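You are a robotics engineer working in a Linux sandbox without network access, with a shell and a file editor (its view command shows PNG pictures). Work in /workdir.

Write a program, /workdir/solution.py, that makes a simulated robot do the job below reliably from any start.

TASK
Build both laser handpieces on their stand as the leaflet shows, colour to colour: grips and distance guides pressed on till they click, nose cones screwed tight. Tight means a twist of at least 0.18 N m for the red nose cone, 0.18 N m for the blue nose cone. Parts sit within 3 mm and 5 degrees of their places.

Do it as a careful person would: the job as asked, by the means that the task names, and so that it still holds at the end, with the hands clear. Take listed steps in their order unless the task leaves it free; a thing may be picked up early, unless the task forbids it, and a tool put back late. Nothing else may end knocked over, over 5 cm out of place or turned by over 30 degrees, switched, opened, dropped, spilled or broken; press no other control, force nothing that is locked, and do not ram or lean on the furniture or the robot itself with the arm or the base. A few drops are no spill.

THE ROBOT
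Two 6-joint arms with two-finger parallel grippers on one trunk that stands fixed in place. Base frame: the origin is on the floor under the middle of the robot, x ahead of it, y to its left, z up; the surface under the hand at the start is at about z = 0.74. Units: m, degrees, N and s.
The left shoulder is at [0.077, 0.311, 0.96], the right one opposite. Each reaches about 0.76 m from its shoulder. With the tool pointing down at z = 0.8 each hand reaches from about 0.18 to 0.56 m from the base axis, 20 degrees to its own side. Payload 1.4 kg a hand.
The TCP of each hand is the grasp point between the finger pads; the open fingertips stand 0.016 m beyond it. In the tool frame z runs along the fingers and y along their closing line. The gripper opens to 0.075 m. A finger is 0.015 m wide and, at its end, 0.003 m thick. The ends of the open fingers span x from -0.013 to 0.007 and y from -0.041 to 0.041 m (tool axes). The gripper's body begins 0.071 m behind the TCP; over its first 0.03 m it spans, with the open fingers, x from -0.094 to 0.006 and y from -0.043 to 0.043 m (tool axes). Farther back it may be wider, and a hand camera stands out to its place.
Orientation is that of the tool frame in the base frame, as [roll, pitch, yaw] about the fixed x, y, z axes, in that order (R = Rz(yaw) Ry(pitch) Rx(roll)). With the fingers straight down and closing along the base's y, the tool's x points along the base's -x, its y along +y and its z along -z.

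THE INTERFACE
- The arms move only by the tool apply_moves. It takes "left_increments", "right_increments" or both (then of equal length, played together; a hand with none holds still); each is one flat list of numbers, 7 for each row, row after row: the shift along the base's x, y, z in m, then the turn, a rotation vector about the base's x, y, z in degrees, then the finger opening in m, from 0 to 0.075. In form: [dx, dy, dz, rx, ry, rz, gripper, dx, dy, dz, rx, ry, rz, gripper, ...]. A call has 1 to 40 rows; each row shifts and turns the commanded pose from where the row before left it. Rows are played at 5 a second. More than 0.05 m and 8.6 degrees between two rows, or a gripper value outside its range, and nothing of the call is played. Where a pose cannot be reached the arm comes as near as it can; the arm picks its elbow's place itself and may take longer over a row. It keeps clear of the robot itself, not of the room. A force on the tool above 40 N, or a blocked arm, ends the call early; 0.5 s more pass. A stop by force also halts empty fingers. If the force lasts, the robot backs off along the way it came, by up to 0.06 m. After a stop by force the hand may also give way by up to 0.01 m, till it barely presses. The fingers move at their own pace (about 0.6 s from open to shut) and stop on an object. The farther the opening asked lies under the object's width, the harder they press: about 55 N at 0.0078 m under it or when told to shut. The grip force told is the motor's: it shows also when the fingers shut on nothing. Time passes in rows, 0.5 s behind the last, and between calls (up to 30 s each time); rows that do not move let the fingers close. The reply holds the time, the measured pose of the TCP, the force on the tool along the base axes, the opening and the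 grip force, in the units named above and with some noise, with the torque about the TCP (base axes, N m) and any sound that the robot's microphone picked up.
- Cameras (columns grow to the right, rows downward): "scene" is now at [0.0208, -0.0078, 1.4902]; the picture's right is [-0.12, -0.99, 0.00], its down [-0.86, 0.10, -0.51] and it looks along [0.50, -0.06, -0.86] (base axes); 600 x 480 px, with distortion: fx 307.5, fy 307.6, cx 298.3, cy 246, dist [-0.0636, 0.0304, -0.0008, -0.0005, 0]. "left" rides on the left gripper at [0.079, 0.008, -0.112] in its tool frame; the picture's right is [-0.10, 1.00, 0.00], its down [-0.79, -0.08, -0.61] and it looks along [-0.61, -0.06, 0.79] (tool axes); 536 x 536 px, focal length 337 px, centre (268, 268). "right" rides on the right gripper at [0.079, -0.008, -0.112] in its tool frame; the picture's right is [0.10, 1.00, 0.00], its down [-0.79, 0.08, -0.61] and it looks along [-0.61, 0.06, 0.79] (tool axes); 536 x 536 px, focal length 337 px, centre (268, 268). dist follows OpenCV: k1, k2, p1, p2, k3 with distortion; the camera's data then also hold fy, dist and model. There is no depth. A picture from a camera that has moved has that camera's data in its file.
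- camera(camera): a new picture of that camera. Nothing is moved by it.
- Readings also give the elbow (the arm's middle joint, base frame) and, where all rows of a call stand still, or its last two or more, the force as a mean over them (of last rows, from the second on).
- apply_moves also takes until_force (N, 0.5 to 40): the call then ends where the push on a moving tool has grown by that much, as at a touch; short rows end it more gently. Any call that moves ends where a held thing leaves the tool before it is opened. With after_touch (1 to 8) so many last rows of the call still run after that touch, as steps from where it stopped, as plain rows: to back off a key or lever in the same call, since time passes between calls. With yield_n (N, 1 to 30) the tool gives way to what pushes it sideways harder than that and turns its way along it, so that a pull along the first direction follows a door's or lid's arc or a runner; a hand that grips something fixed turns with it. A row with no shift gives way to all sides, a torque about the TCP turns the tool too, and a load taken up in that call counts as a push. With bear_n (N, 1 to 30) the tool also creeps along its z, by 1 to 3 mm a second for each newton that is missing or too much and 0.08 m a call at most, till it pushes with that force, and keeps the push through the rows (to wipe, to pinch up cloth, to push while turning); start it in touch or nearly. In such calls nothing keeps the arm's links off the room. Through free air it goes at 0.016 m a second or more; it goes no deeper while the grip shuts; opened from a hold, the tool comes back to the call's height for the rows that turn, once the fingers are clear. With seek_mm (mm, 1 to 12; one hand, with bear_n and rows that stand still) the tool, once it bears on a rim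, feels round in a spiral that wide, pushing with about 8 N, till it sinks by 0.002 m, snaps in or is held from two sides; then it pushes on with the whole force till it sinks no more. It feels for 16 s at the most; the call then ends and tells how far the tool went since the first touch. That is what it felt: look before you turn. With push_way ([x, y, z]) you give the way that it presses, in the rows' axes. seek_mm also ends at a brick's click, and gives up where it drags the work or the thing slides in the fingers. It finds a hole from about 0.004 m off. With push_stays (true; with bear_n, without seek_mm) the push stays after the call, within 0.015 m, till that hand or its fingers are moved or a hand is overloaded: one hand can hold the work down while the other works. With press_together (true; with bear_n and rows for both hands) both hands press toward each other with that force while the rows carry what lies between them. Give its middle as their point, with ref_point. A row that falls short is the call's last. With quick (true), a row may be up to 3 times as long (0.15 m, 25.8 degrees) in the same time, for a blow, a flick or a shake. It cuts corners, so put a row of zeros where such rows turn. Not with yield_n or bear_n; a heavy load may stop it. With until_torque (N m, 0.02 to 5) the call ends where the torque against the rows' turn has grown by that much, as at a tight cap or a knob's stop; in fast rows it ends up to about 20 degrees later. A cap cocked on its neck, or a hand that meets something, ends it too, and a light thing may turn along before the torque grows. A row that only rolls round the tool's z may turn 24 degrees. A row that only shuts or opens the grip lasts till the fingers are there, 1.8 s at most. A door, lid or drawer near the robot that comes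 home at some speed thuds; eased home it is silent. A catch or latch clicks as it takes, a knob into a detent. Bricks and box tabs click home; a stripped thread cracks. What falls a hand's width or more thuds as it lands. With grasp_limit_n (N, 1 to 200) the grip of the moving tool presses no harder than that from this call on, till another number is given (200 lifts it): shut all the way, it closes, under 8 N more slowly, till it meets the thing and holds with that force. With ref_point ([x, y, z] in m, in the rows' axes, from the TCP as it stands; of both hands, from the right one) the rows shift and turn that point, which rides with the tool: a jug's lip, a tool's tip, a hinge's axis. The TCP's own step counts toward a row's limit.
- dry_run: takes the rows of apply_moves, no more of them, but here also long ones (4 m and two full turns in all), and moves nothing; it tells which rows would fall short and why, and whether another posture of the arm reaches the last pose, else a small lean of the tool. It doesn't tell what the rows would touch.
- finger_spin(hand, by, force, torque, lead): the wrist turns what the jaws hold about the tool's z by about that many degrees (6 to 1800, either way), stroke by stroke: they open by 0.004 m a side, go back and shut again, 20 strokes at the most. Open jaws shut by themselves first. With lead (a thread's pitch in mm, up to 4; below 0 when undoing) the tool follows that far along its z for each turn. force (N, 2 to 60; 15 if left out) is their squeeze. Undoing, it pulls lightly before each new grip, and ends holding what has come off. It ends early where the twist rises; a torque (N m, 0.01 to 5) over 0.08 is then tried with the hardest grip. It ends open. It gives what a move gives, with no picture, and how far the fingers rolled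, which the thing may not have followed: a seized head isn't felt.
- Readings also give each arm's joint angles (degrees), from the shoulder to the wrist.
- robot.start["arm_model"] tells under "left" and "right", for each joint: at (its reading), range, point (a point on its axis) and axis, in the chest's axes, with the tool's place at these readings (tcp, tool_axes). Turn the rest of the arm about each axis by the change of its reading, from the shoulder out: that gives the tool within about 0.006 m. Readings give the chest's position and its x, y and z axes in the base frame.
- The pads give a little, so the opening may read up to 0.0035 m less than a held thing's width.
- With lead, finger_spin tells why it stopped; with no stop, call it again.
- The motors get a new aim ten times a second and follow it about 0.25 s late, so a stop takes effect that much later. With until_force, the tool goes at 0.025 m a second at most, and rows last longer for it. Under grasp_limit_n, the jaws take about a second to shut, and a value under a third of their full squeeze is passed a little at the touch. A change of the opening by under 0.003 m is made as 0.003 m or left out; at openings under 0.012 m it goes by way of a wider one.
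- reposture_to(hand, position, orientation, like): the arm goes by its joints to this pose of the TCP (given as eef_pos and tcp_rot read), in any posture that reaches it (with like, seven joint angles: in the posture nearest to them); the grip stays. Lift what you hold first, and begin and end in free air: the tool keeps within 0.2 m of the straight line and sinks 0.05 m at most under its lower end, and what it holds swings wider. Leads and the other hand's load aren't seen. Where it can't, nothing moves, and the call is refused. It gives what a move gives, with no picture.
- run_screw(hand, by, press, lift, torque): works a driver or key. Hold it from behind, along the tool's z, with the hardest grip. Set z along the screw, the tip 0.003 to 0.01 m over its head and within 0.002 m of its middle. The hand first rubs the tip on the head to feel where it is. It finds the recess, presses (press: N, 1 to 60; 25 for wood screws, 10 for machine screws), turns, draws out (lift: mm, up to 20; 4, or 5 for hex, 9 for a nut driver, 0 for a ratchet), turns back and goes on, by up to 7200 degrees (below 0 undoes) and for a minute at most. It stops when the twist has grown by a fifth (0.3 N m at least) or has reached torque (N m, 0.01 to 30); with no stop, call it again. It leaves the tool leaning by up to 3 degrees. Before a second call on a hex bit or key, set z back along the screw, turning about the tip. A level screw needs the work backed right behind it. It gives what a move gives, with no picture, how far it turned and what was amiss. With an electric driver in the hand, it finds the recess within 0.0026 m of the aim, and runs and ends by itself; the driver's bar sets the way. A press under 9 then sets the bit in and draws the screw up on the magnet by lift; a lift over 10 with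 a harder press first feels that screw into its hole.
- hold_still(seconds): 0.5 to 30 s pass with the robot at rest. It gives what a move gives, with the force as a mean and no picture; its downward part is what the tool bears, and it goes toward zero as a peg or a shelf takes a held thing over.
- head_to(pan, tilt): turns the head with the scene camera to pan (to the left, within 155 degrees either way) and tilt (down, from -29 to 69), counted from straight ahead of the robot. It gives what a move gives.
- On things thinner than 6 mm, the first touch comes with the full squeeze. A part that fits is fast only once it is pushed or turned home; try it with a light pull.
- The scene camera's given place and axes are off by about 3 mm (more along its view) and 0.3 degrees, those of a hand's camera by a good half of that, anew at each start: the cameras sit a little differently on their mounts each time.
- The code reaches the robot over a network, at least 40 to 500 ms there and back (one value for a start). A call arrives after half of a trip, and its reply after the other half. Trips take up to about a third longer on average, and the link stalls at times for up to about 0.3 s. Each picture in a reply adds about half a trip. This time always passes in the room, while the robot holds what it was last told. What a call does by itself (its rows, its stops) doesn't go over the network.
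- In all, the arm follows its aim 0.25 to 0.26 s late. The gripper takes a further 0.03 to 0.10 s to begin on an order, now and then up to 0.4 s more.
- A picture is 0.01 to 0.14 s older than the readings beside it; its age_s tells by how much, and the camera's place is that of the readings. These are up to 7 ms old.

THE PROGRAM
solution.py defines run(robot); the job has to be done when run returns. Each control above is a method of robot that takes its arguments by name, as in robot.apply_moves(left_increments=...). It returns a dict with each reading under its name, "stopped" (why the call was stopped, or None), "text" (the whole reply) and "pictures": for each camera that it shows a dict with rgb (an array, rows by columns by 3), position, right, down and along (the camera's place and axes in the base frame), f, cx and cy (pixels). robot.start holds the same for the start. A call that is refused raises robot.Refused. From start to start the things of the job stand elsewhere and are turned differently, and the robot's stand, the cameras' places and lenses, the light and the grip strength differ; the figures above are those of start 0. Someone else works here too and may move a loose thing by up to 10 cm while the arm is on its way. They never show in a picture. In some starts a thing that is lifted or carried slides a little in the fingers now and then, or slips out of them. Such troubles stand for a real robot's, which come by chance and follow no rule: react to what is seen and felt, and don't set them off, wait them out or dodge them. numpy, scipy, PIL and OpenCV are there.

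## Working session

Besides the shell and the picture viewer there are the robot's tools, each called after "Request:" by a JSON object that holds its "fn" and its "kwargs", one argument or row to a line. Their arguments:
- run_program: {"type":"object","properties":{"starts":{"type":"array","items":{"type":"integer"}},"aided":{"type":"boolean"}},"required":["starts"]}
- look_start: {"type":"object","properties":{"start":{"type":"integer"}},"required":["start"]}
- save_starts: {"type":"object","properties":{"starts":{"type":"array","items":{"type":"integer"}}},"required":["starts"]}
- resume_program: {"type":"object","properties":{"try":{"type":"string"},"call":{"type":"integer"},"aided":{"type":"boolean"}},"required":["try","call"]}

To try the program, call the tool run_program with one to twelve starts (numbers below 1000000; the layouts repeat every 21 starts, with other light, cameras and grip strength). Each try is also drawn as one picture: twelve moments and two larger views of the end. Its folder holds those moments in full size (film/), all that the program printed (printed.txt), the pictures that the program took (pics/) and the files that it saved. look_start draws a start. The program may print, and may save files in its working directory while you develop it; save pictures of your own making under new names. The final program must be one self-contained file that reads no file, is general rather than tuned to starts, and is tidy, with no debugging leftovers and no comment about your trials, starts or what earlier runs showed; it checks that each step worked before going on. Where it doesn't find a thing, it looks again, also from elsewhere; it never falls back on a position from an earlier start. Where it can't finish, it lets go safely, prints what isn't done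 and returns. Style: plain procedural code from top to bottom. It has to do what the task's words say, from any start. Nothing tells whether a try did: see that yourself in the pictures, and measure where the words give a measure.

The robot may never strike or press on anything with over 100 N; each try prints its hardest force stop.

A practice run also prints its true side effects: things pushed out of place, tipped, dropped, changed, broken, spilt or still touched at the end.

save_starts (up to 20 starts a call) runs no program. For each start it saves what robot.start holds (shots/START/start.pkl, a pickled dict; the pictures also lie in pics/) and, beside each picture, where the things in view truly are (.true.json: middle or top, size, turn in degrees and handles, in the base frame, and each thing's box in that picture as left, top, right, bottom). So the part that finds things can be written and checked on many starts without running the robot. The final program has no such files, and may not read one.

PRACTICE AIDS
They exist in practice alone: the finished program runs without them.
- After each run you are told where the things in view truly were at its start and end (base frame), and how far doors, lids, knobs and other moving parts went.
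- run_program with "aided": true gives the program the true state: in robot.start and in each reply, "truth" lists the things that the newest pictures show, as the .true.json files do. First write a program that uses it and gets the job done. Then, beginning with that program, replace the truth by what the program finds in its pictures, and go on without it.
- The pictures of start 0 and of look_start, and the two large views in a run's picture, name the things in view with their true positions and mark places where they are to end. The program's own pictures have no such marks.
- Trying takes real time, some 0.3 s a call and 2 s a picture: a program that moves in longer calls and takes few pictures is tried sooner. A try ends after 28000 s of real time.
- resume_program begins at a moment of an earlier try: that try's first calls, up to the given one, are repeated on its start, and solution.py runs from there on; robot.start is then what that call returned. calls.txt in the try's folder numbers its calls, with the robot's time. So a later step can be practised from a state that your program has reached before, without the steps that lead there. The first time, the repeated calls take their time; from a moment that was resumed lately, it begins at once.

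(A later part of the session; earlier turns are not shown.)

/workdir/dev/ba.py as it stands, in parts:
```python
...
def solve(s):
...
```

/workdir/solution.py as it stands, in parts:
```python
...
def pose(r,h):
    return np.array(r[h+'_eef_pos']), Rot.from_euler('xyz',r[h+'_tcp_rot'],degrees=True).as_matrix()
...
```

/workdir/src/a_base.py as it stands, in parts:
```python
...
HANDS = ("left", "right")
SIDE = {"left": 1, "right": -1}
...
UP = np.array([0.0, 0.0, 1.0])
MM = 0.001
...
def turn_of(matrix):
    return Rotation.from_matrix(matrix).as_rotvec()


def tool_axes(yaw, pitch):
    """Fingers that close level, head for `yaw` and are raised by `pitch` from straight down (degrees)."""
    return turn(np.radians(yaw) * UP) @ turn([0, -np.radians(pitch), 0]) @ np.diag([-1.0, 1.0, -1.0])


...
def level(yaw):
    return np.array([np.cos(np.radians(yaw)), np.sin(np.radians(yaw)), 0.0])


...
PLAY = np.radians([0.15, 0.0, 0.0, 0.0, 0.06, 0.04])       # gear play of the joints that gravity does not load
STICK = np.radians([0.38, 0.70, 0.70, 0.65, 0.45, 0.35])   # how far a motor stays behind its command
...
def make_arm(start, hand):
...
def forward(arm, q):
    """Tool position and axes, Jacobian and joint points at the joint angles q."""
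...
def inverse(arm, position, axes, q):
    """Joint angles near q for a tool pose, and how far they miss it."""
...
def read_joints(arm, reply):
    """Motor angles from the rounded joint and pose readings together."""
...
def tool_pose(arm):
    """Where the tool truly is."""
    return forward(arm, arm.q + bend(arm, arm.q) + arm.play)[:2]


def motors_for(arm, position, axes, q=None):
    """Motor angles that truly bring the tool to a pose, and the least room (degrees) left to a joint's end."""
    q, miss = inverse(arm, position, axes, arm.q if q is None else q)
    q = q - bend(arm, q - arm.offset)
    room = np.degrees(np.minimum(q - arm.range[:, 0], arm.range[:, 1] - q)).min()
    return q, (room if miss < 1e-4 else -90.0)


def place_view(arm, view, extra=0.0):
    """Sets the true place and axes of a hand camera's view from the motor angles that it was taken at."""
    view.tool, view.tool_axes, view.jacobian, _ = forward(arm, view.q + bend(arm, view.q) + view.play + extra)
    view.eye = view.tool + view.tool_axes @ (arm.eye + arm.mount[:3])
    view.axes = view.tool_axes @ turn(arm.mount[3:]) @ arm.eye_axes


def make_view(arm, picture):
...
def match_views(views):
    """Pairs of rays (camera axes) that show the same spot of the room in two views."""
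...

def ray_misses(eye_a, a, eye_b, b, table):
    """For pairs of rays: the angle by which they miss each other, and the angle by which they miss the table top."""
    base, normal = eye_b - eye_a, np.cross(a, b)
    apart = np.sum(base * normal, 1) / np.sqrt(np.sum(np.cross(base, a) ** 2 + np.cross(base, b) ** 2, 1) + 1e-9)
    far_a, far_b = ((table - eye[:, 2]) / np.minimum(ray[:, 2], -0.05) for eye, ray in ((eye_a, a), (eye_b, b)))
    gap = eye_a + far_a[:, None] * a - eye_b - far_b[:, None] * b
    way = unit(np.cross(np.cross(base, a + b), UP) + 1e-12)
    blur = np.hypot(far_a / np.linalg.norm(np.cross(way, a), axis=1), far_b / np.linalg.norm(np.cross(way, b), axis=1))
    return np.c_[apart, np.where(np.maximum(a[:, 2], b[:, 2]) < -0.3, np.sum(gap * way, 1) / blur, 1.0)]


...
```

View /tmp/m.png

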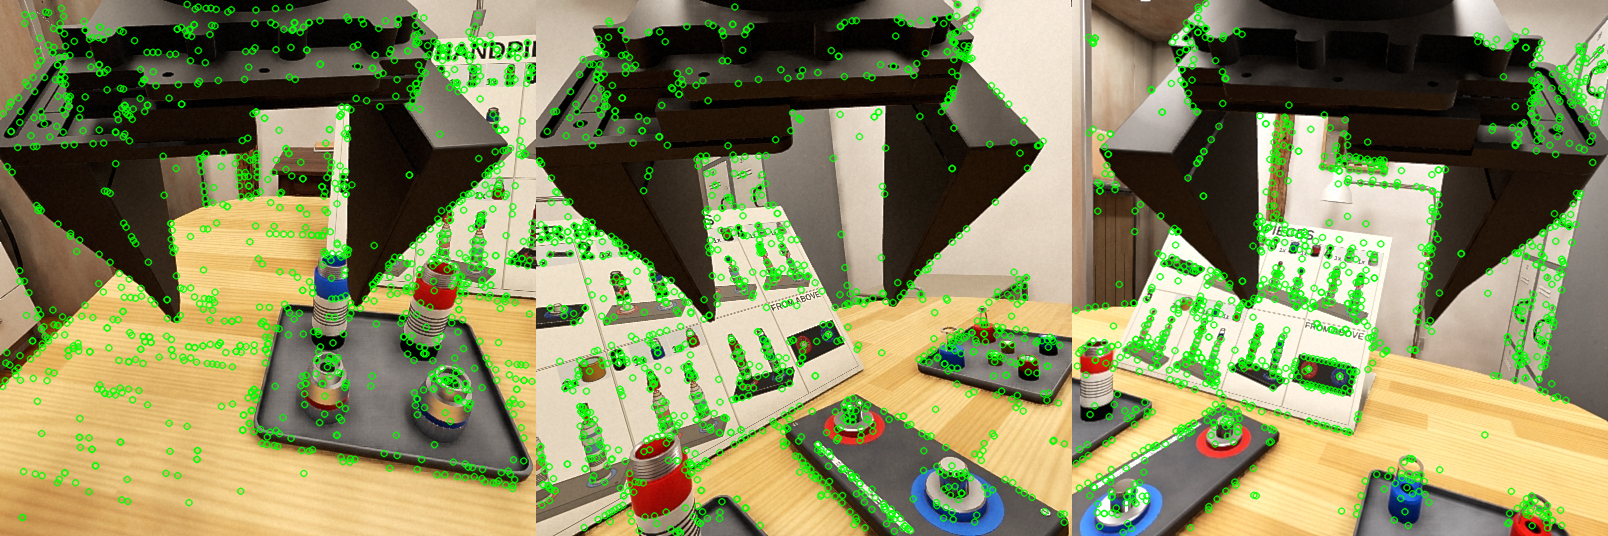

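```bash
cd /workdir; python3 - <<'EOF'
s=open('src/a_base.py').read()
i=s.index('def ray_misses')
s=s[:i]+'''def ray_miss(eye_a, a, eye_b, b):
    """The angles by which pairs of rays miss each other."""
    base = eye_b - eye_a
    return np.sum(base * np.cross(a, b), 1) / np.sqrt(np.sum(np.cross(base, a) ** 2 + np.cross(base, b) ** 2, 1) + 1e-9)


def calibrate(arms, views):
    """Finds the joints' zero offsets and the cameras' seats at which all views agree.

    Returns for each view how many of its matches agree."""
    first, second, rays_a, rays_b = match_views(views)
    spread = np.r_[np.tile(np.r_[np.radians([2.5] * 6), [1.2 * MM] * 3, np.radians([0.15] * 3)], 2),
                   np.radians([0.06] * 6 * len(views))]
    x = np.zeros(len(spread))
    for tolerance in np.r_[np.geomspace(30, 0.6, 24), [0.6] * 6] / views[0].f:
        chain = np.zeros((len(views), 6, len(x)))
        for k, view in enumerate(views):
            arm, at, own = arms[view.hand], 12 * HANDS.index(view.hand), 24 + 6 * k
            arm.offset, arm.mount = x[at:at + 6].copy(), x[at + 6:at + 12].copy()
            place_view(arm, view, x[own:own + 6])
            moved = view.jacobian.copy()
            moved[:3] += np.cross(moved[3:].T, view.eye - view.tool).T
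            chain[k, :, at:at + 6] = chain[k, :, own:own + 6] = moved
            chain[k, :3, at + 6:at + 9] = chain[k, 3:, at + 9:at + 12] = view.tool_axes
        eyes, axes = np.array([v.eye for v in views]), np.array([v.axes for v in views])
        state = [eyes[first], np.einsum("nij,nj->ni", axes[first], rays_a),
                 eyes[second], np.einsum("nij,nj->ni", axes[second], rays_b)]
        miss, slopes = ray_miss(*state), []
        for slot, nudge in itertools.product(range(4), 1e-6 * np.eye(3)):
            nudged = list(state)
            nudged[slot] = state[slot] + (np.cross(nudge, state[slot]) if slot % 2 else nudge)
            slopes.append((ray_miss(*nudged) - miss) / 1e-6)
        jacobian = np.einsum("kn,nkx->nx", slopes[:6], chain[first]) + np.einsum("kn,nkx->nx", slopes[6:], chain[second])
        weighted = jacobian.T / (1 + (miss / tolerance) ** 2) ** 2 / tolerance ** 2
        x -= np.linalg.solve(weighted @ jacobian + np.diag(spread ** -2), weighted @ miss + x / spread ** 2)
    agree = np.abs(miss) < 1.5 * tolerance
    return np.bincount(np.r_[first[agree], second[agree]], minlength=len(views))
'''
open('src/a_base.py','w').write(s)
EOF
cat > src/b_move.py <<'EOF'


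# ---------------------------------------------------------------- moving

def take_in(job, reply):
    """Keeps the arms' state in step with a reply."""
    job.reply = reply
    for arm in job.arms.values():
        q = read_joints(arm, reply)
        moved, arm.q = q - arm.q, q
        arm.play = np.clip(arm.play - moved, -PLAY, PLAY)
        arm.slack = np.clip(arm.slack - moved, -STICK, STICK)
        at_edge = (np.abs(moved) > np.radians(0.15)) & (moved * arm.slack > 0)
        arm.slack = np.where(at_edge, np.sign(moved) * STICK, arm.slack)
    return reply


def play_rows(job, arm, rows, **options):
    flat = [float(value) for row in rows for value in row]
    return take_in(job, job.robot.apply_moves(**{arm.hand + "_increments": flat}, **options))


def rows_to(arm, commands, pace):
    """Rows that lead the motors' command through the given joint angles, `pace` metres a row at most."""
    rows, (p0, r0) = [], forward(arm, arm.q + arm.slack)[:2]
    for command in commands:
        p1, r1 = forward(arm, command)[:2]
        shift, spin = p1 - p0, np.degrees(turn_of(r1 @ r0.T))
        count = int(max(np.linalg.norm(shift) / pace, np.linalg.norm(spin) / 7)) + 1
        rows += [np.r_[shift / count, spin / count, arm.grip]] * count
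        p0, r0 = p1, r1
    return rows


def command_for(arm, position, axes):
    """The command that gets the links to a pose in spite of friction and gear play."""
    ahead = motors_for(arm, position, axes)[0] - arm.play - arm.q
    way = np.sign(ahead)
    return np.where(np.abs(ahead) > np.radians(0.025), arm.q + arm.play + ahead + way * (PLAY + STICK), arm.q + arm.slack)


def move(job, arm, position, axes, pace=0.035, rest=0):
    """One straight move of the tool."""
    command = command_for(arm, position, axes)
    rows = rows_to(arm, [command], pace) + [np.r_[np.zeros(6), arm.grip]] * rest
    arm.slack = command - arm.q
    return play_rows(job, arm, rows)


def settle(job, arm, position, axes, within=0.5 * MM, tries=8):
    """Moves and corrects till the tool stands at the pose. Returns how far it stays off."""
    for _ in range(tries):
        move(job, arm, position, axes, pace=0.02)
        p, r = tool_pose(arm)
        off = np.linalg.norm(np.r_[p - position, 0.03 * turn_of(r @ axes.T)])
        if off < within:
            break
    return off


def set_grip(job, arm, opening, **options):
    arm.grip = opening
    return play_rows(job, arm, [np.r_[np.zeros(6), opening]] * 2, **options)


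def look(job, arm):
    return make_view(arm, job.robot.camera(camera=arm.hand)["pictures"][arm.hand])


SURVEY = [(0.40, 0.40, 0.98, 5, 5), (0.42, 0.22, 0.96, -10, 10), (0.40, 0.04, 0.97, -35, 15),
          (0.44, 0.04, 0.94, -10, 45), (0.42, 0.12, 0.92, -55, 40), (0.42, 0.28, 0.92, 0, 45),
          (0.42, 0.40, 0.93, -40, 30)]


def survey(job, arm):
    views, side = [], SIDE[arm.hand]
    for x, y, z, yaw, pitch in SURVEY:
        move(job, arm, np.array([x, side * y, z]), tool_axes(side * yaw, pitch), rest=1)
        views.append(look(job, arm))
    return views
EOF
cat > /tmp/body.py <<'EOF'

import pickle,time
def hand_mask(view):
    m=np.zeros(view.rgb.shape[:2],np.uint8)
    pts=np.array([(25,385),(180,220),(192,230),(192,420),(275,420),(275,375),(368,372),(352,205),(536,360),(536,536),(90,536)])
    if view.hand=='right': pts[:,0]=536-pts[:,0]
    cv2.fillPoly(m,[pts],1); return m>0
def run(robot):
    np.set_printoptions(precision=2,suppress=True,linewidth=200)
    job=Record(robot=robot,arms={h:make_arm(robot.start,h) for h in HANDS})
    T={}
    for t in robot.start['truth']: T[t['name']+('2' if t['name'] in T else '')]=t
    views=[]
    for h in HANDS: views+=survey(job,job.arms[h])
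    print(calibrate(job.arms,views))
    for a in job.arms.values(): print(np.degrees(a.offset),a.mount*1e3)
    close=[]
    def shot(a,p,R,tag):
        q,room=motors_for(a,p,R)
        if room<2: print('skip',tag,room); return
        move(job,a,p,R);errs=[]
        for i in range(6):
            pp,r=tool_pose(a);errs.append(np.linalg.norm(pp-p)*1e3)
            if errs[-1]<0.4: break
            move(job,a,p,R)
        print(tag,np.array(errs),(pp-p)*1e3,np.degrees(turn_of(r@R.T)))
        v=look(job,a);v.tag=tag;close.append(v)
    def aim(a,c,yaw,pitch,dist,below,tag):
        # camera at dist from c, which is seen 'below' degrees under the optical axis
        R=tool_axes(yaw,pitch);e=np.radians(pitch+37.7-below)
        eye=np.array(c)-dist*(np.sin(e)*level(yaw)-np.cos(e)*UP)
        shot(a,eye-R@a.eye,R,tag)
    L,Rr=job.arms['left'],job.arms['right']
    move(job,L,np.array([0.40,0.26,0.90]),tool_axes(0,40))
    for g in (0.05,0.035,0.02,0.0,0.075):
        set_grip(job,L,g);set_grip(job,L,g);v=look(job,L);v.tag=f'g{g}';close.append(v);print(job.reply['left_grip_width'])
    c=np.array(T['blue nose cone']['centre'])
    for yaw,pitch,dist,below in ((0,40,0.19,12),(-30,40,0.19,12),(0,10,0.15,28),(-30,10,0.15,28)): aim(L,c,yaw,pitch,dist,below,'cone')
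    move(job,L,np.array([0.45,0.22,0.90]),tool_axes(0,30))
    c=np.array(T['red handpiece grip']['centre'])
    for yaw,pitch,dist,below,dz in ((-20,55,0.18,12,0),(0,45,0.18,15,0.01),(0,30,0.13,25,0.04)): aim(L,c+dz*UP,yaw,pitch,dist,below,'grip')
    move(job,L,np.array([0.45,0.1,0.92]),tool_axes(-30,30))
    st=T['handpiece stand'];c=np.array(st['centre'])+0.06*level(st['yaw'])
    for yaw,pitch,dist,below in ((-30,15,0.15,25),(-30,40,0.17,20),(-10,45,0.18,12)): aim(L,c,yaw,pitch,dist,below,'stand')
    move(job,L,np.array([0.40,0.1,0.92]),tool_axes(-30,30))
    move(job,L,np.array([0.35,0.4,0.95]),tool_axes(0,20))
    move(job,Rr,np.array([0.42,-0.22,0.88]),tool_axes(0,30))
    c=np.array(T['red focus lens']['centre'])
    for yaw,pitch,dist,below in ((0,40,0.17,12),(30,40,0.17,12),(10,10,0.12,28)): aim(Rr,c,yaw,pitch,dist,below,'focus')
    c=np.array(T['tip lens']['centre'])
    for yaw,pitch,dist,below in ((0,35,0.16,15),(10,15,0.13,25)): aim(Rr,c,yaw,pitch,dist,below,'tip')
    c=np.array(T['blue distance guide']['centre'])
    for yaw,pitch,dist,below in ((10,45,0.18,12),(35,45,0.18,12),(15,30,0.14,28)): aim(Rr,c,yaw,pitch,dist,below,'guide')
    move(job,Rr,np.array([0.42,-0.22,0.92]),tool_axes(0,30))
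    move(job,Rr,np.array([0.42,0.0,0.92]),tool_axes(20,30))
    for z,p in ((0.93,45),(1.0,50)): shot(Rr,np.array([0.56,0.08,z]),tool_axes(15,p+15),'leaflet')
    pickle.dump(dict(views=views,close=close,arms=job.arms,truth=T),open('log.pkl','wb'))
EOF
cat src/a_base.py src/b_move.py /tmp/body.py > solution.py
```

```text
(no output)
```

Request:
{"fn": "run_program", "kwargs": {
  "starts": [0,2],
  "aided": true
}}

```text
start 0: the program ran to its end; ended at 190 s after 196 calls; force stops 0; side effects: none; picture: runs/006_start0/film.png
truly, at the start (base frame, m): handpiece stand middle [0.516, 0.048, 0.762], turned 168.0 degrees; red focus lens middle [0.48, -0.195, 0.757], turned -90.0 degrees; tip lens middle [0.525, -0.215, 0.752], turned -90.0 degrees; blue focus lens middle [0.48, -0.285, 0.757], turned -90.0 degrees; tip lens middle [0.525, -0.265, 0.752], turned -90.0 degrees; red handpiece grip middle [0.565, 0.215, 0.792], turned -90.0 degrees; red nose cone middle [0.485, 0.305, 0.77], turned -90.0 degrees; red distance guide middle [0.57, -0.298, 0.771], turned -90.0 degrees; blue handpiece grip middle [0.565, 0.305, 0.792], turned -90.0 degrees; blue nose cone middle [0.485, 0.215, 0.77], turned -90.0 degrees; blue distance guide middle [0.57, -0.182, 0.771], turned -90.0 degrees; grip tray middle [0.525, 0.26, 0.747], turned -90.0 degrees; optics tray middle [0.525, -0.24, 0.747], turned -90.0 degrees
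truly, at the end (base frame, m): handpiece stand middle [0.516, 0.048, 0.762], turned 168.0 degrees; red focus lens middle [0.48, -0.195, 0.757], turned -90.0 degrees; red handpiece grip middle [0.564, 0.215, 0.792], turned -87.0 degrees; red nose cone middle [0.485, 0.305, 0.77], turned -90.0 degrees; blue handpiece grip middle [0.565, 0.305, 0.792], turned -90.0 degrees; blue nose cone middle [0.485, 0.215, 0.77], turned -90.0 degrees; blue distance guide middle [0.572, -0.18, 0.771], turned -85.0 degrees; handpiece leaflet middle [0.764, 0.104, 0.873], turned -90.0 degrees; grip tray middle [0.525, 0.26, 0.747], turned -90.0 degrees; optics tray middle [0.525, -0.24, 0.747], turned -90.0 degrees
[ 87 200 208 337 242 219 148  24  98 204 331 191 140  89]
[ 1.81  0.67 -0.42 -2.61  0.53 -2.01] [-0.26 -0.79  0.41 -0.51  2.08  0.58]
[-0.86  0.76 -0.01  1.15  2.6   0.84] [ 0.33 -0.37  0.    0.81 -0.49  0.26]
0.0499
0.0351
0.02
0.0
0.0751
cone [3.69 3.93 2.42 4.94 2.36 1.51] [ 1.49 -0.17  0.14] [0.28 0.02 0.41]
cone [7.01 2.83 2.09 0.38] [ 0.11 -0.35 -0.11] [-0.11 -0.03 -0.02]
cone [1.27 1.59 5.35 6.47 2.89 5.3 ] [ 4.21 -2.08  2.45] [-0.26 -0.78 -0.11]
cone [3.14 3.56 3.2  3.35 2.07 2.24] [-1.89  0.1  -1.2 ] [ 0.28  0.37 -0.08]
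grip [3.27 4.03 5.07 3.33 3.9  2.17] [-1.99 -0.82 -0.3 ] [-0.16  0.25 -0.26]
grip [2.66 3.86 6.21 6.4  2.49 0.25] [-0.02 -0.23  0.11] [-0.12  0.04  0.01]
grip [2.48 3.28 2.24 7.54 2.25 4.38] [ 2.15 -0.54  3.78] [ 0.05 -1.02  0.03]
stand [2.35 1.83 3.41 6.   4.98 1.97] [-0.65  1.83  0.36] [0.27 0.18 0.2 ]
stand [1.43 2.56 4.72 2.3  3.52 2.07] [-0.89 -1.69  0.81] [ 0.07  0.02 -0.6 ]
stand [1.67 0.4 ] [ 0.32 -0.02  0.24] [0.03 0.18 0.05]
focus [5.   4.17 5.87 3.97 1.11 3.65] [2.46 1.87 1.94] [ 0.24 -0.57  0.24]
focus [1.71 8.07 7.43 2.92 2.08 4.06] [ 3.53 -0.48  1.94] [-0.13 -0.36  0.04]
focus [4.5  2.57 4.   5.53 2.89 7.19] [-6.52 -1.59 -2.59] [-0.43  0.97 -0.14]
tip [7.21 3.99 0.89 1.43 1.31 2.08] [ 0.12  2.04 -0.39] [ 0.15 -0.09  0.32]
tip [ 3.38  0.99  5.75 12.56  2.04  2.61] [-1.81  1.11 -1.51] [-0.1   0.23  0.26]
guide [4.57 4.52 4.81 8.16 1.95 2.36] [-1.41  1.46 -1.22] [0.34 0.02 0.21]
guide [0.64 1.15 2.69 1.59 4.17 5.63] [-4.47 -0.53 -3.39] [-0.37  0.91  0.01]
guide [7.22 8.43 2.77 6.88 7.32 4.41] [2.36 3.42 1.5 ] [ 0.55 -0.68  0.22]
leaflet [0.4] [ 0.16 -0.36  0.07] [ 0.21 -0.2  -0.1 ]
leaflet [4.28 6.26 4.84 5.88 1.43 5.13] [-1.75 -0.57 -4.79] [-0.15  0.61  0.2 ]

start 2: the program ran to its end; ended at 236 s after 203 calls; force stops 0; side effects: none; picture: runs/006_start2/film.png
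truly, at the start (base frame, m): handpiece stand middle [0.512, 0.029, 0.762], turned 14.0 degrees; red focus lens middle [0.48, -0.195, 0.757], turned -90.0 degrees; tip lens middle [0.525, -0.215, 0.752], turned -90.0 degrees; blue focus lens middle [0.48, -0.285, 0.757], turned -90.0 degrees; tip lens middle [0.525, -0.265, 0.752], turned -90.0 degrees; red handpiece grip middle [0.569, 0.195, 0.792], turned -90.0 degrees; red nose cone middle [0.488, 0.284, 0.77], turned -90.0 degrees; red distance guide middle [0.57, -0.298, 0.771], turned -90.0 degrees; blue handpiece grip middle [0.568, 0.285, 0.792], turned -90.0 degrees; blue nose cone middle [0.489, 0.194, 0.77], turned -90.0 degrees; blue distance guide middle [0.57, -0.182, 0.771], turned -90.0 degrees; grip tray middle [0.529, 0.24, 0.747], turned -90.0 degrees; optics tray middle [0.525, -0.24, 0.747], turned -90.0 degrees
truly, at the end (base frame, m): handpiece stand middle [0.512, 0.029, 0.762], turned 14.0 degrees; red focus lens middle [0.48, -0.195, 0.757], turned -90.0 degrees; tip lens middle [0.525, -0.215, 0.752], turned -90.0 degrees; red handpiece grip middle [0.58, 0.137, 0.771], turned -154.0 degrees; red nose cone middle [0.488, 0.284, 0.77], turned -90.0 degrees; blue handpiece grip middle [0.568, 0.285, 0.792], turned -90.0 degrees; blue nose cone middle [0.489, 0.194, 0.77], turned -90.0 degrees; blue distance guide middle [0.573, -0.19, 0.771], turned -92.0 degrees; handpiece leaflet middle [0.759, -0.059, 0.873], turned -91.0 degrees; grip tray middle [0.529, 0.24, 0.747], turned -90.0 degrees; optics tray middle [0.525, -0.24, 0.747], turned -90.0 degrees
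[ 96 154 228 394 263 162 108  51 168 173 337 173 234 171]
[-1.3   0.01  0.36  3.55 -0.08  1.04] [ 1.37  0.05 -0.41 -1.36  3.34 -0.05]
[ 1.67  0.24 -0.19  0.86  1.66  1.33] [ 1.15 -1.34 -1.43  1.62 -0.79  0.83]
0.0499
0.035
0.02
0.0
0.075
cone [0.52 1.8  3.11 4.12 3.75 1.84] [-1.52 -0.83 -0.61] [-0.16  0.14 -0.29]
cone [1.42 2.44 0.91 1.48 1.77 1.18] [-0.06  1.13  0.32] [ 0.33 -0.07  0.27]
cone [2.03 3.31 5.21 2.34 2.56 2.05] [-0.6   1.95  0.15] [0.63 0.11 0.23]
cone [3.49 5.98 4.53 1.73 3.13 6.92] [4.   0.41 5.63] [ 0.24 -0.82  0.02]
grip [3.41 5.2  1.66 1.31 3.33 7.27] [5.69 1.   4.4 ] [ 0.   -1.08  0.15]
grip [9.22 6.42 6.83 1.86 1.37 2.75] [ 1.22 -2.32  0.85] [-0.11 -0.03 -0.44]
grip [3.75 1.7  4.87 4.81 4.73 8.06] [-5.7   1.58 -5.48] [0.36 1.11 0.31]
skip stand -90.0
stand [4.1  4.11 3.19 3.18 2.57 5.97] [ 4.35 -0.67  4.03] [-0.1  -0.78  0.04]
stand [2.17 1.87 2.86 6.2  8.25 7.05] [-5.08  2.47 -4.22] [0.76 0.65 0.3 ]
focus [3.2  2.67 7.09 2.26 3.6  4.17] [-2.84 -2.55 -1.67] [-0.13  0.36 -0.15]
focus [1.09 6.21 6.53 1.32 1.66 1.77] [-0.91  1.25  0.86] [ 0.14 -0.05  0.24]
focus [3.07 3.5  4.38 2.37 5.06 2.46] [ 0.35 -2.02  1.35] [0.36 0.07 0.03]
tip [3.25 1.08 3.68 1.72 2.1  3.19] [-2.46 -0.03 -2.03] [0.35 0.39 0.2 ]
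tip [3.24 1.15 2.28 2.24 4.67 5.21] [2.92 3.29 2.81] [ 0.54 -0.7   0.18]
guide [5.42 3.34 3.08 1.14 2.33 1.97] [-0.87  1.77  0.04] [-0.08 -0.05  0.02]
guide [1.44 3.92 4.23 0.67 1.32 3.34] [ 2.76 -0.88  1.65] [ 0.12 -0.45 -0.01]
guide [4.16 1.54 1.81 0.93 1.28 2.92] [-1.23 -1.66 -2.07] [-0.39  0.31 -0.61]
leaflet [3.38 8.19 2.35 4.58 4.32 2.15] [-0.53  0.6  -1.99] [0.36 0.16 0.08]
leaflet [1.62 1.91 1.67 3.02 0.49 1.19] [ 0.68 -0.61  0.76] [ 0.11 -0.16 -0.28]
```

```bash
cd /workdir; cat > /tmp/t.py <<'EOF'
import sys,pickle,time; sys.path.insert(0,'/workdir/src')
from a_base import *
D=pickle.load(open('runs/006_start0/log.pkl','rb'))
C=D['close']
print([v.tag for v in C])
def sheet(vs,name,c=4):
    ims=[v.rgb[::-1,::-1,::-1] for v in vs]
    while len(ims)%c: ims.append(ims[0]*0)
    cv2.imwrite(name,np.vstack([np.hstack(ims[i:i+c]) for i in range(0,len(ims),c)]))
sheet(C[5:15]+C[2:4],'/tmp/m.png');sheet(C[15:],'/tmp/m2.png')
EOF
python3 /tmp/t.py
```

```text
['g0.05', 'g0.035', 'g0.02', 'g0.0', 'g0.075', 'cone', 'cone', 'cone', 'cone', 'grip', 'grip', 'grip', 'stand', 'stand', 'stand', 'focus', 'focus', 'focus', 'tip', 'tip', 'guide', 'guide', 'guide', 'leaflet', 'leaflet']
```

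View /tmp/m.png

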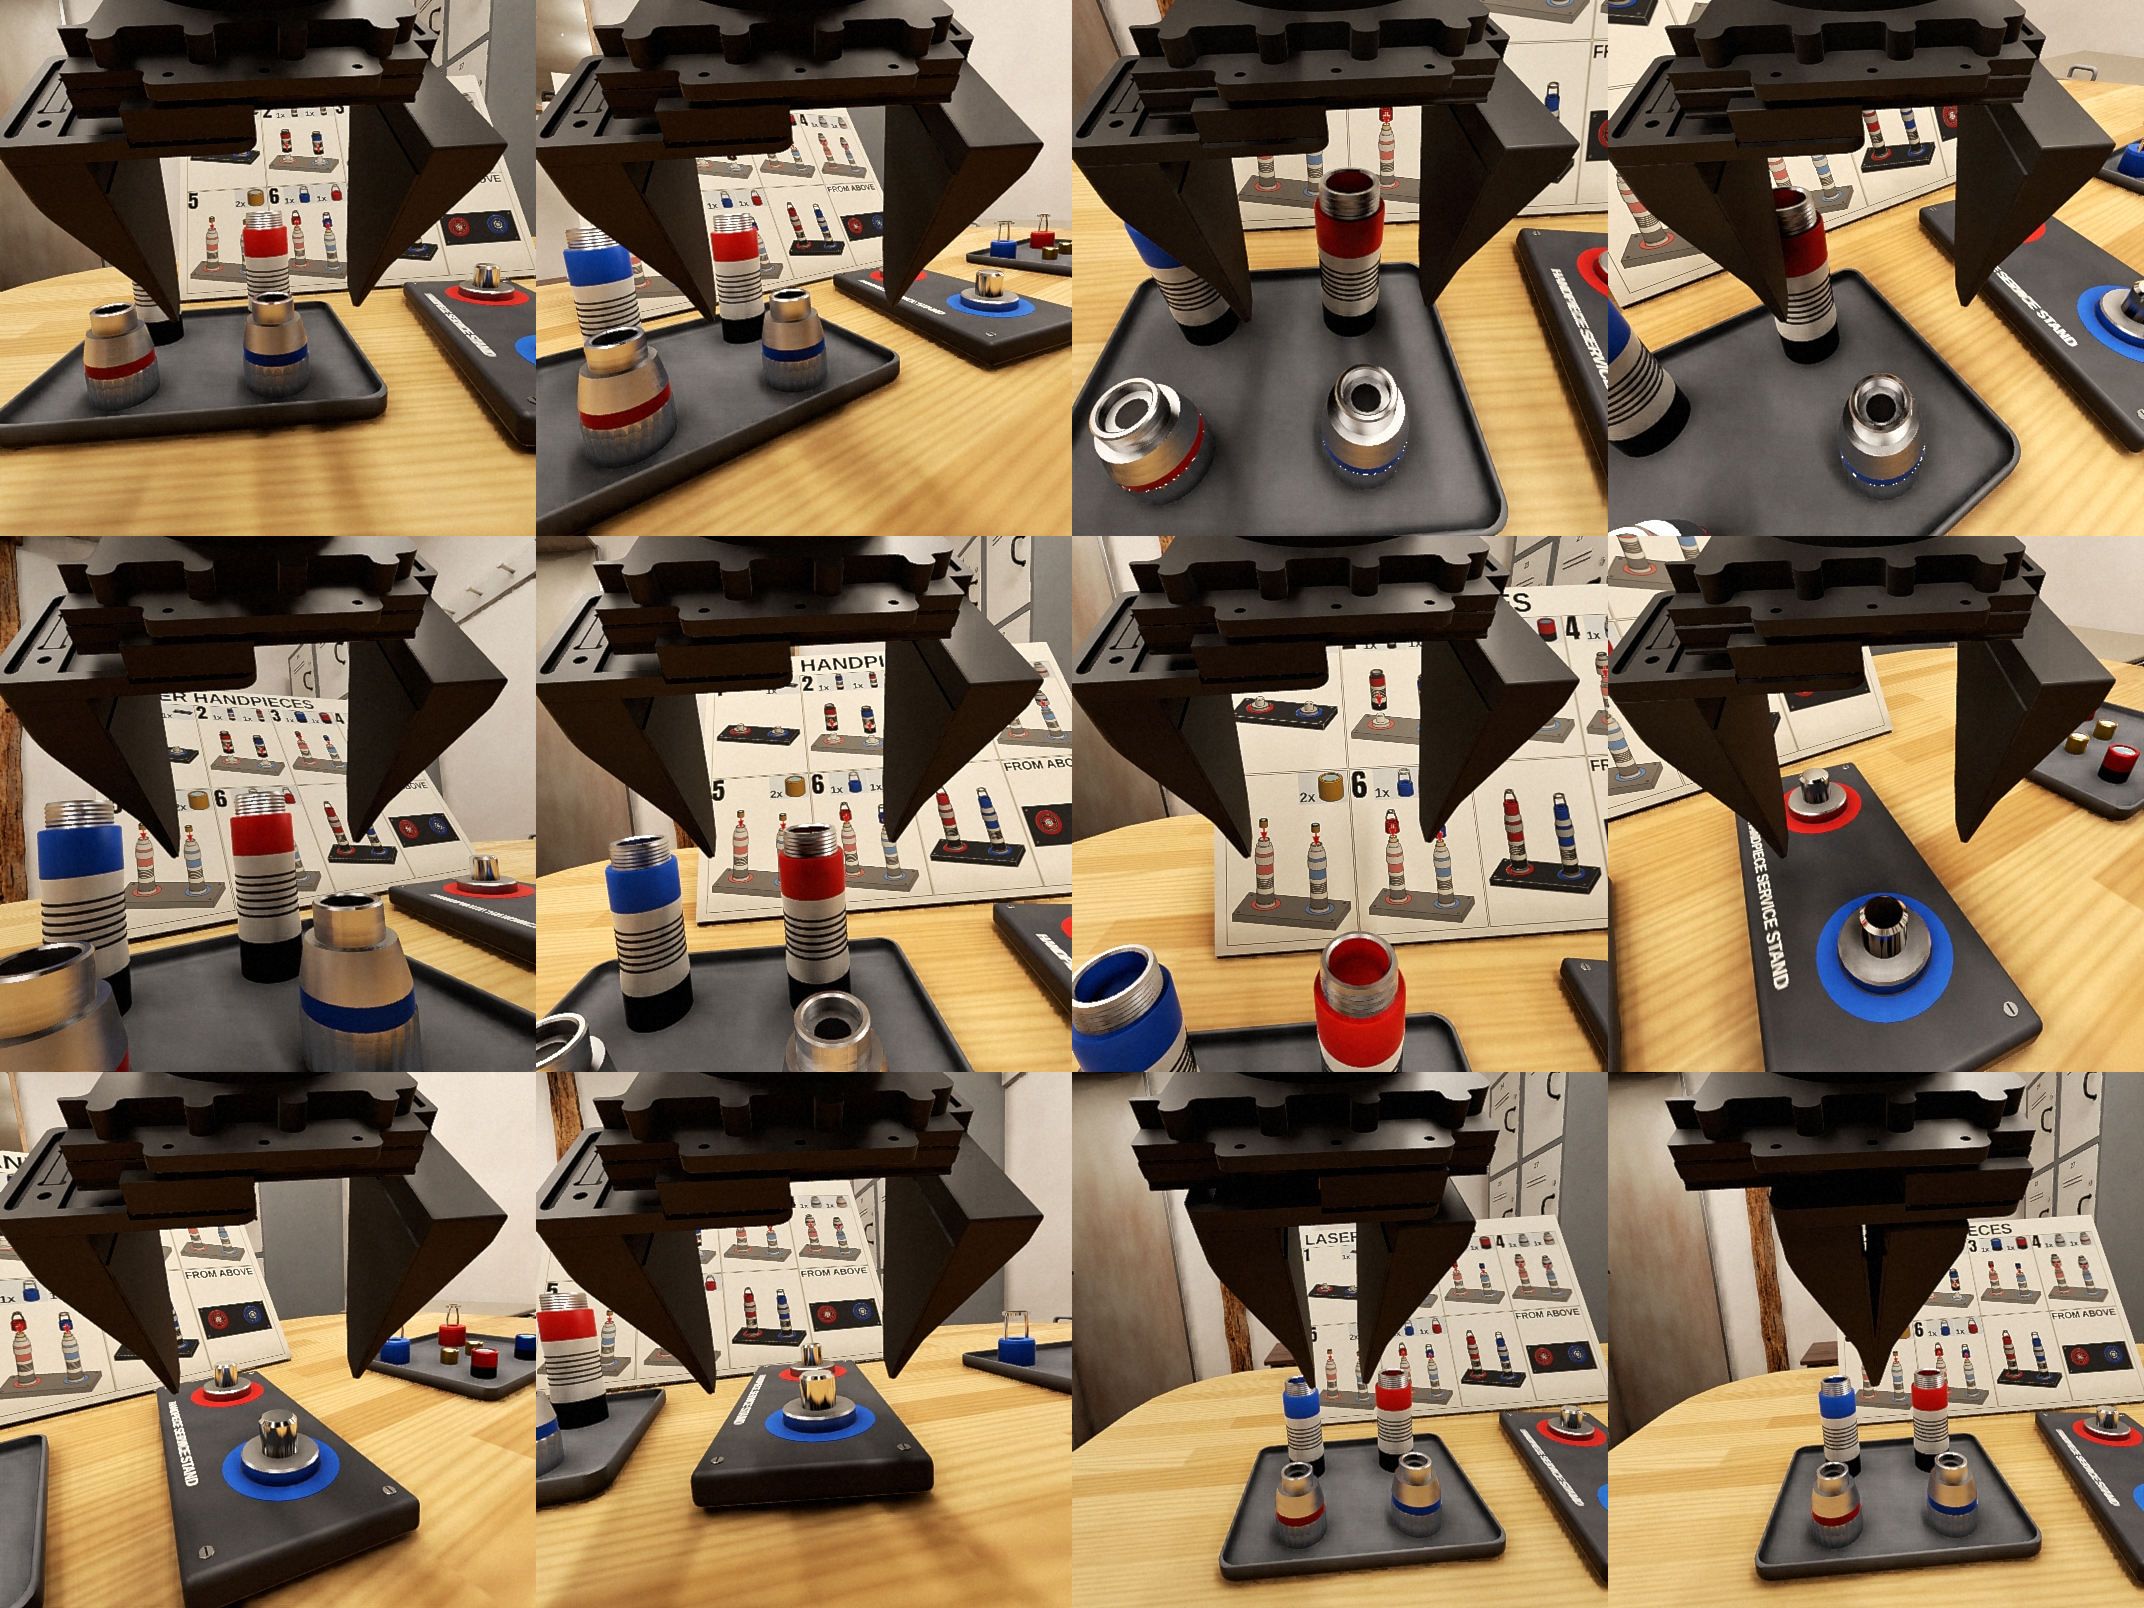

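View /tmp/m2.png

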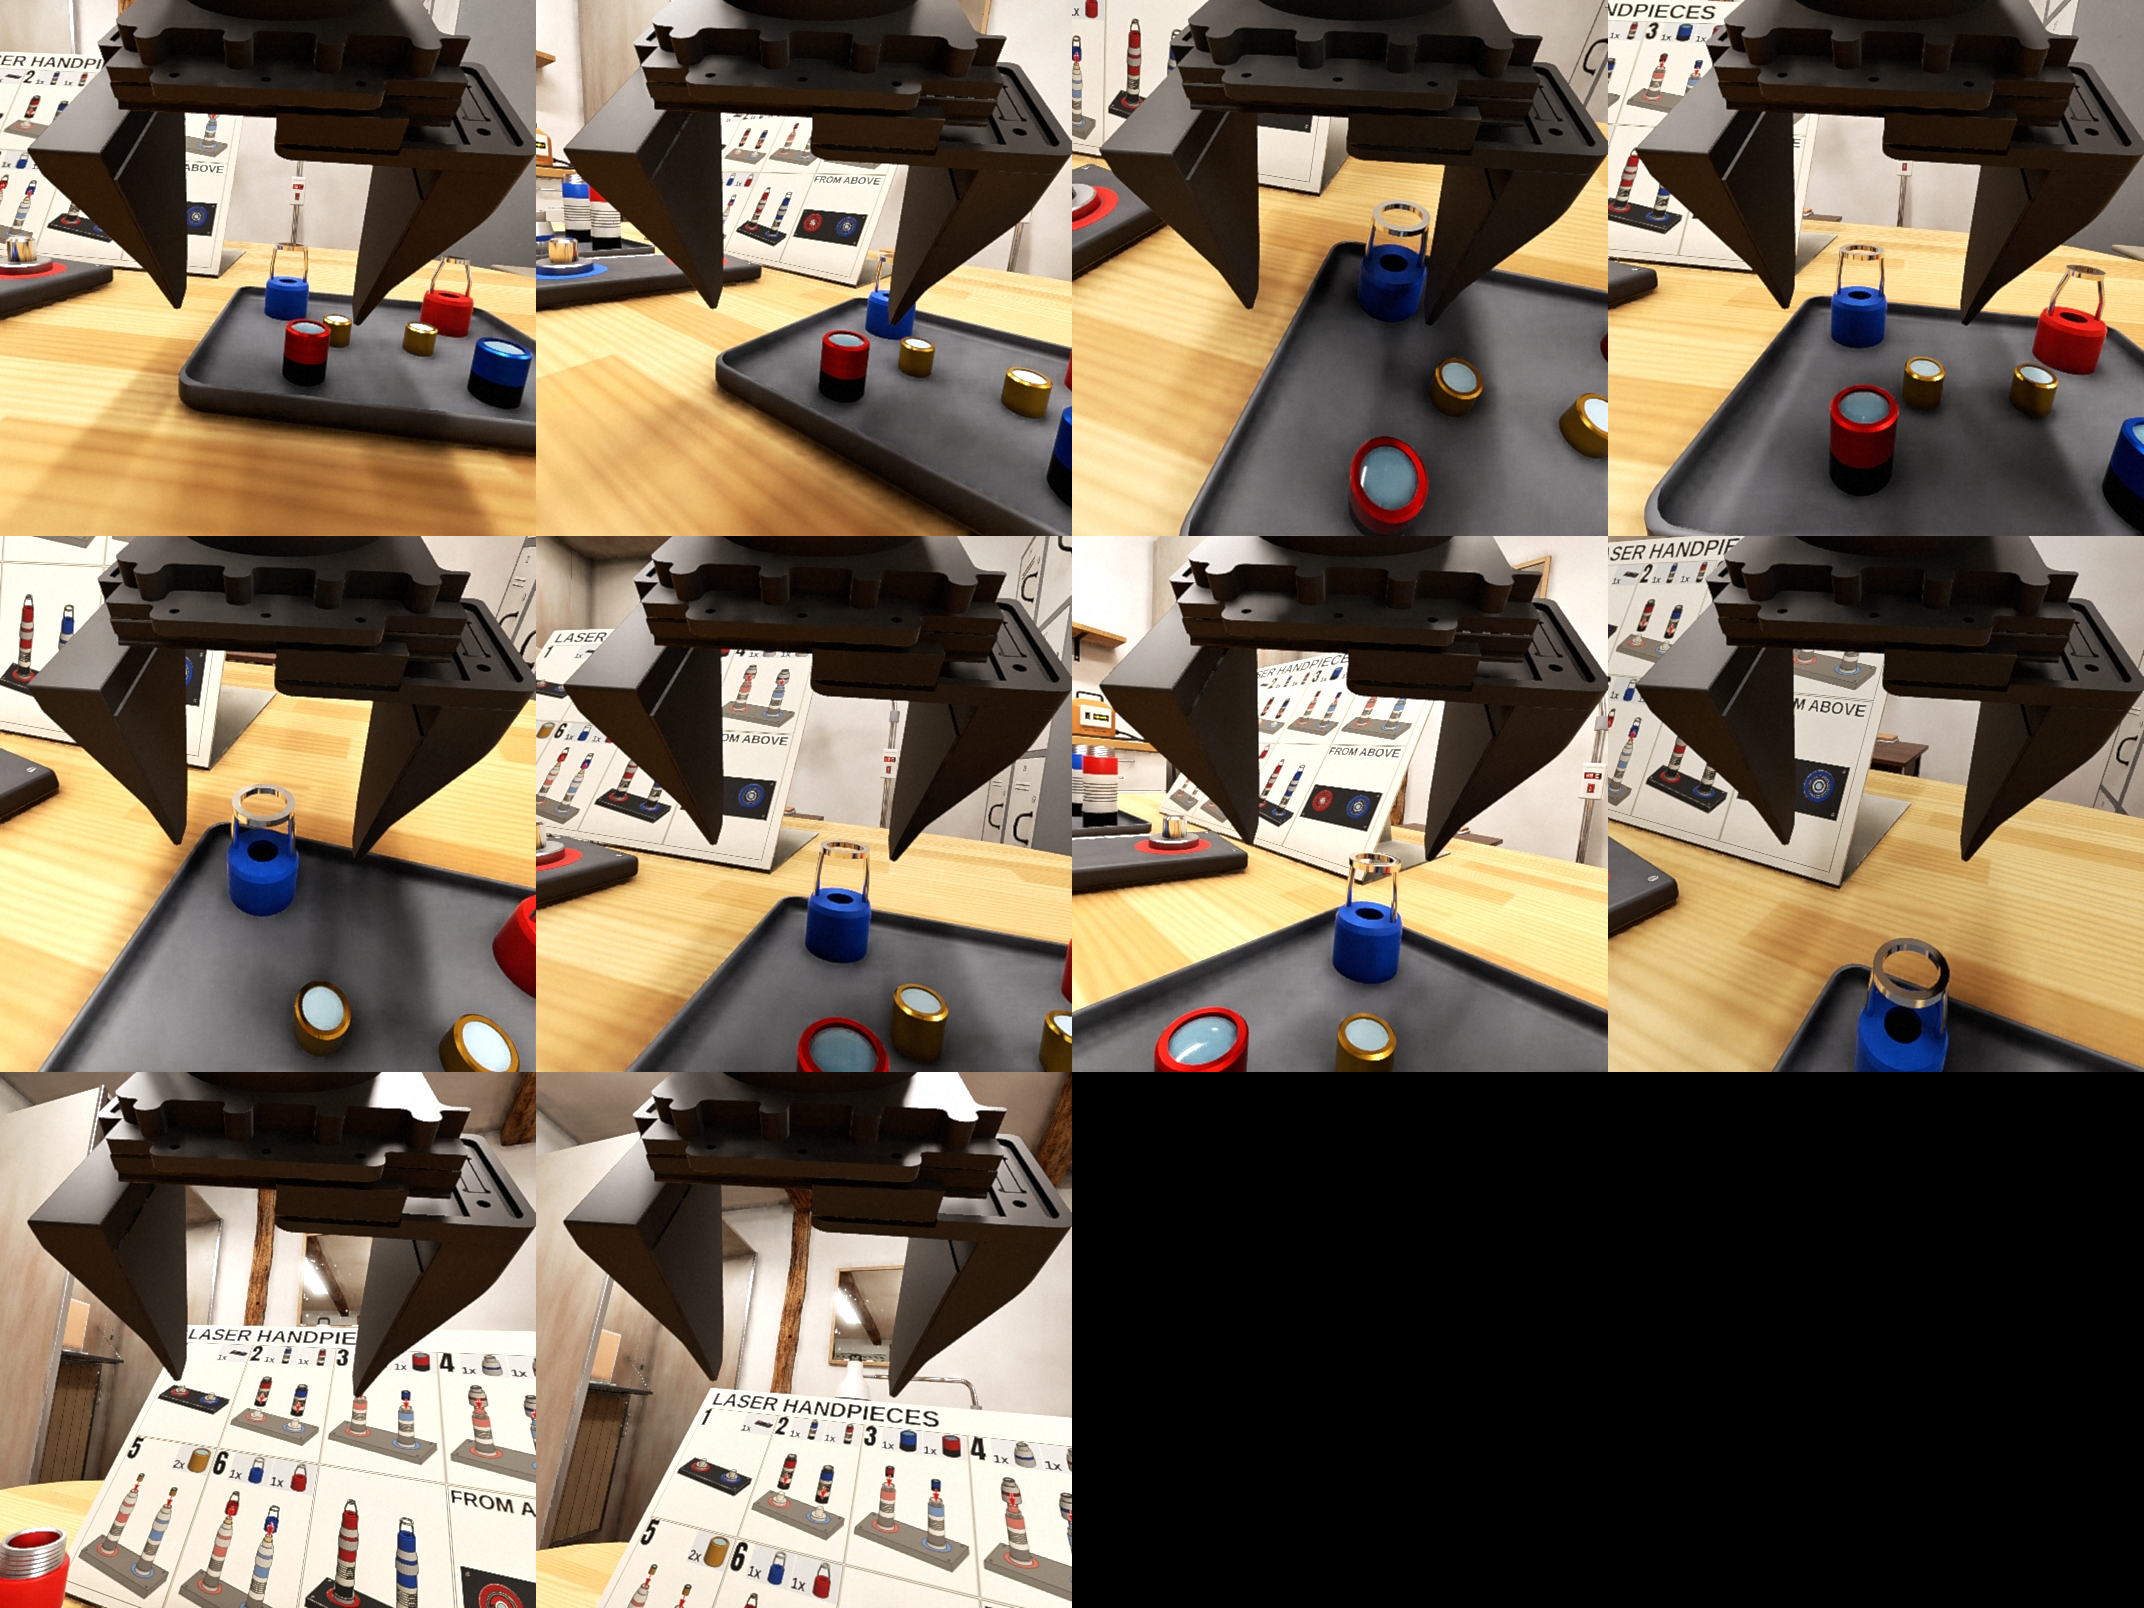

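```bash
cd /workdir; cat > /tmp/body.py <<'EOF'

import pickle,time
def run(robot):
    job=Record(robot=robot,arms={h:make_arm(robot.start,h) for h in HANDS})
    a=job.arms['left'];log=[]
    cmd=list(forward(a,a.q)[:2])
    def go(p,R,n=None,tag='',rest=0):
        d=p-cmd[0];rv=np.degrees(turn_of(R@cmd[1].T))
        n=n or int(max(np.linalg.norm(d)/0.03,np.linalg.norm(rv)/6))+1
        r=play_rows(job,a,[np.r_[d/n,rv/n,0.075]]*n+[np.r_[np.zeros(6),0.075]]*rest)
        cmd[:]=[p,R];log.append((tag,r['time'],inverse(a,p,R,a.q)[0],a.q.copy(),p,np.array(r['left_eef_pos']),r['left_contact_force']))
    p=np.array([0.50,0.03,0.93]);R=tool_axes(-30,45)
    go(p,R,tag='idle')
    for i in range(4): go(p,R,tag='idle')
    q=inverse(a,p,R,a.q)[0]
    # all joints in small steps, to and fro
    d=np.radians([0.08,0.1,0.1,-0.1,0.1,0.1])
    for s in [1]*26+[-1]*34+[1]*24:
        q=q+s*d;go(*forward(a,q)[:2],tag='fine')
    # larger steps of several sizes, one row or four
    for n in (1,4):
        for k in (12,16,20,25):
            for s in (-1,1,-1,1):
                q=q+s*d*k;go(*forward(a,q)[:2],n=n,tag=f'step{n}_{k}')
    pickle.dump(log,open('log.pkl','wb'))
EOF
cat src/a_base.py src/b_move.py /tmp/body.py > solution.py
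```

```text
(no output)
```

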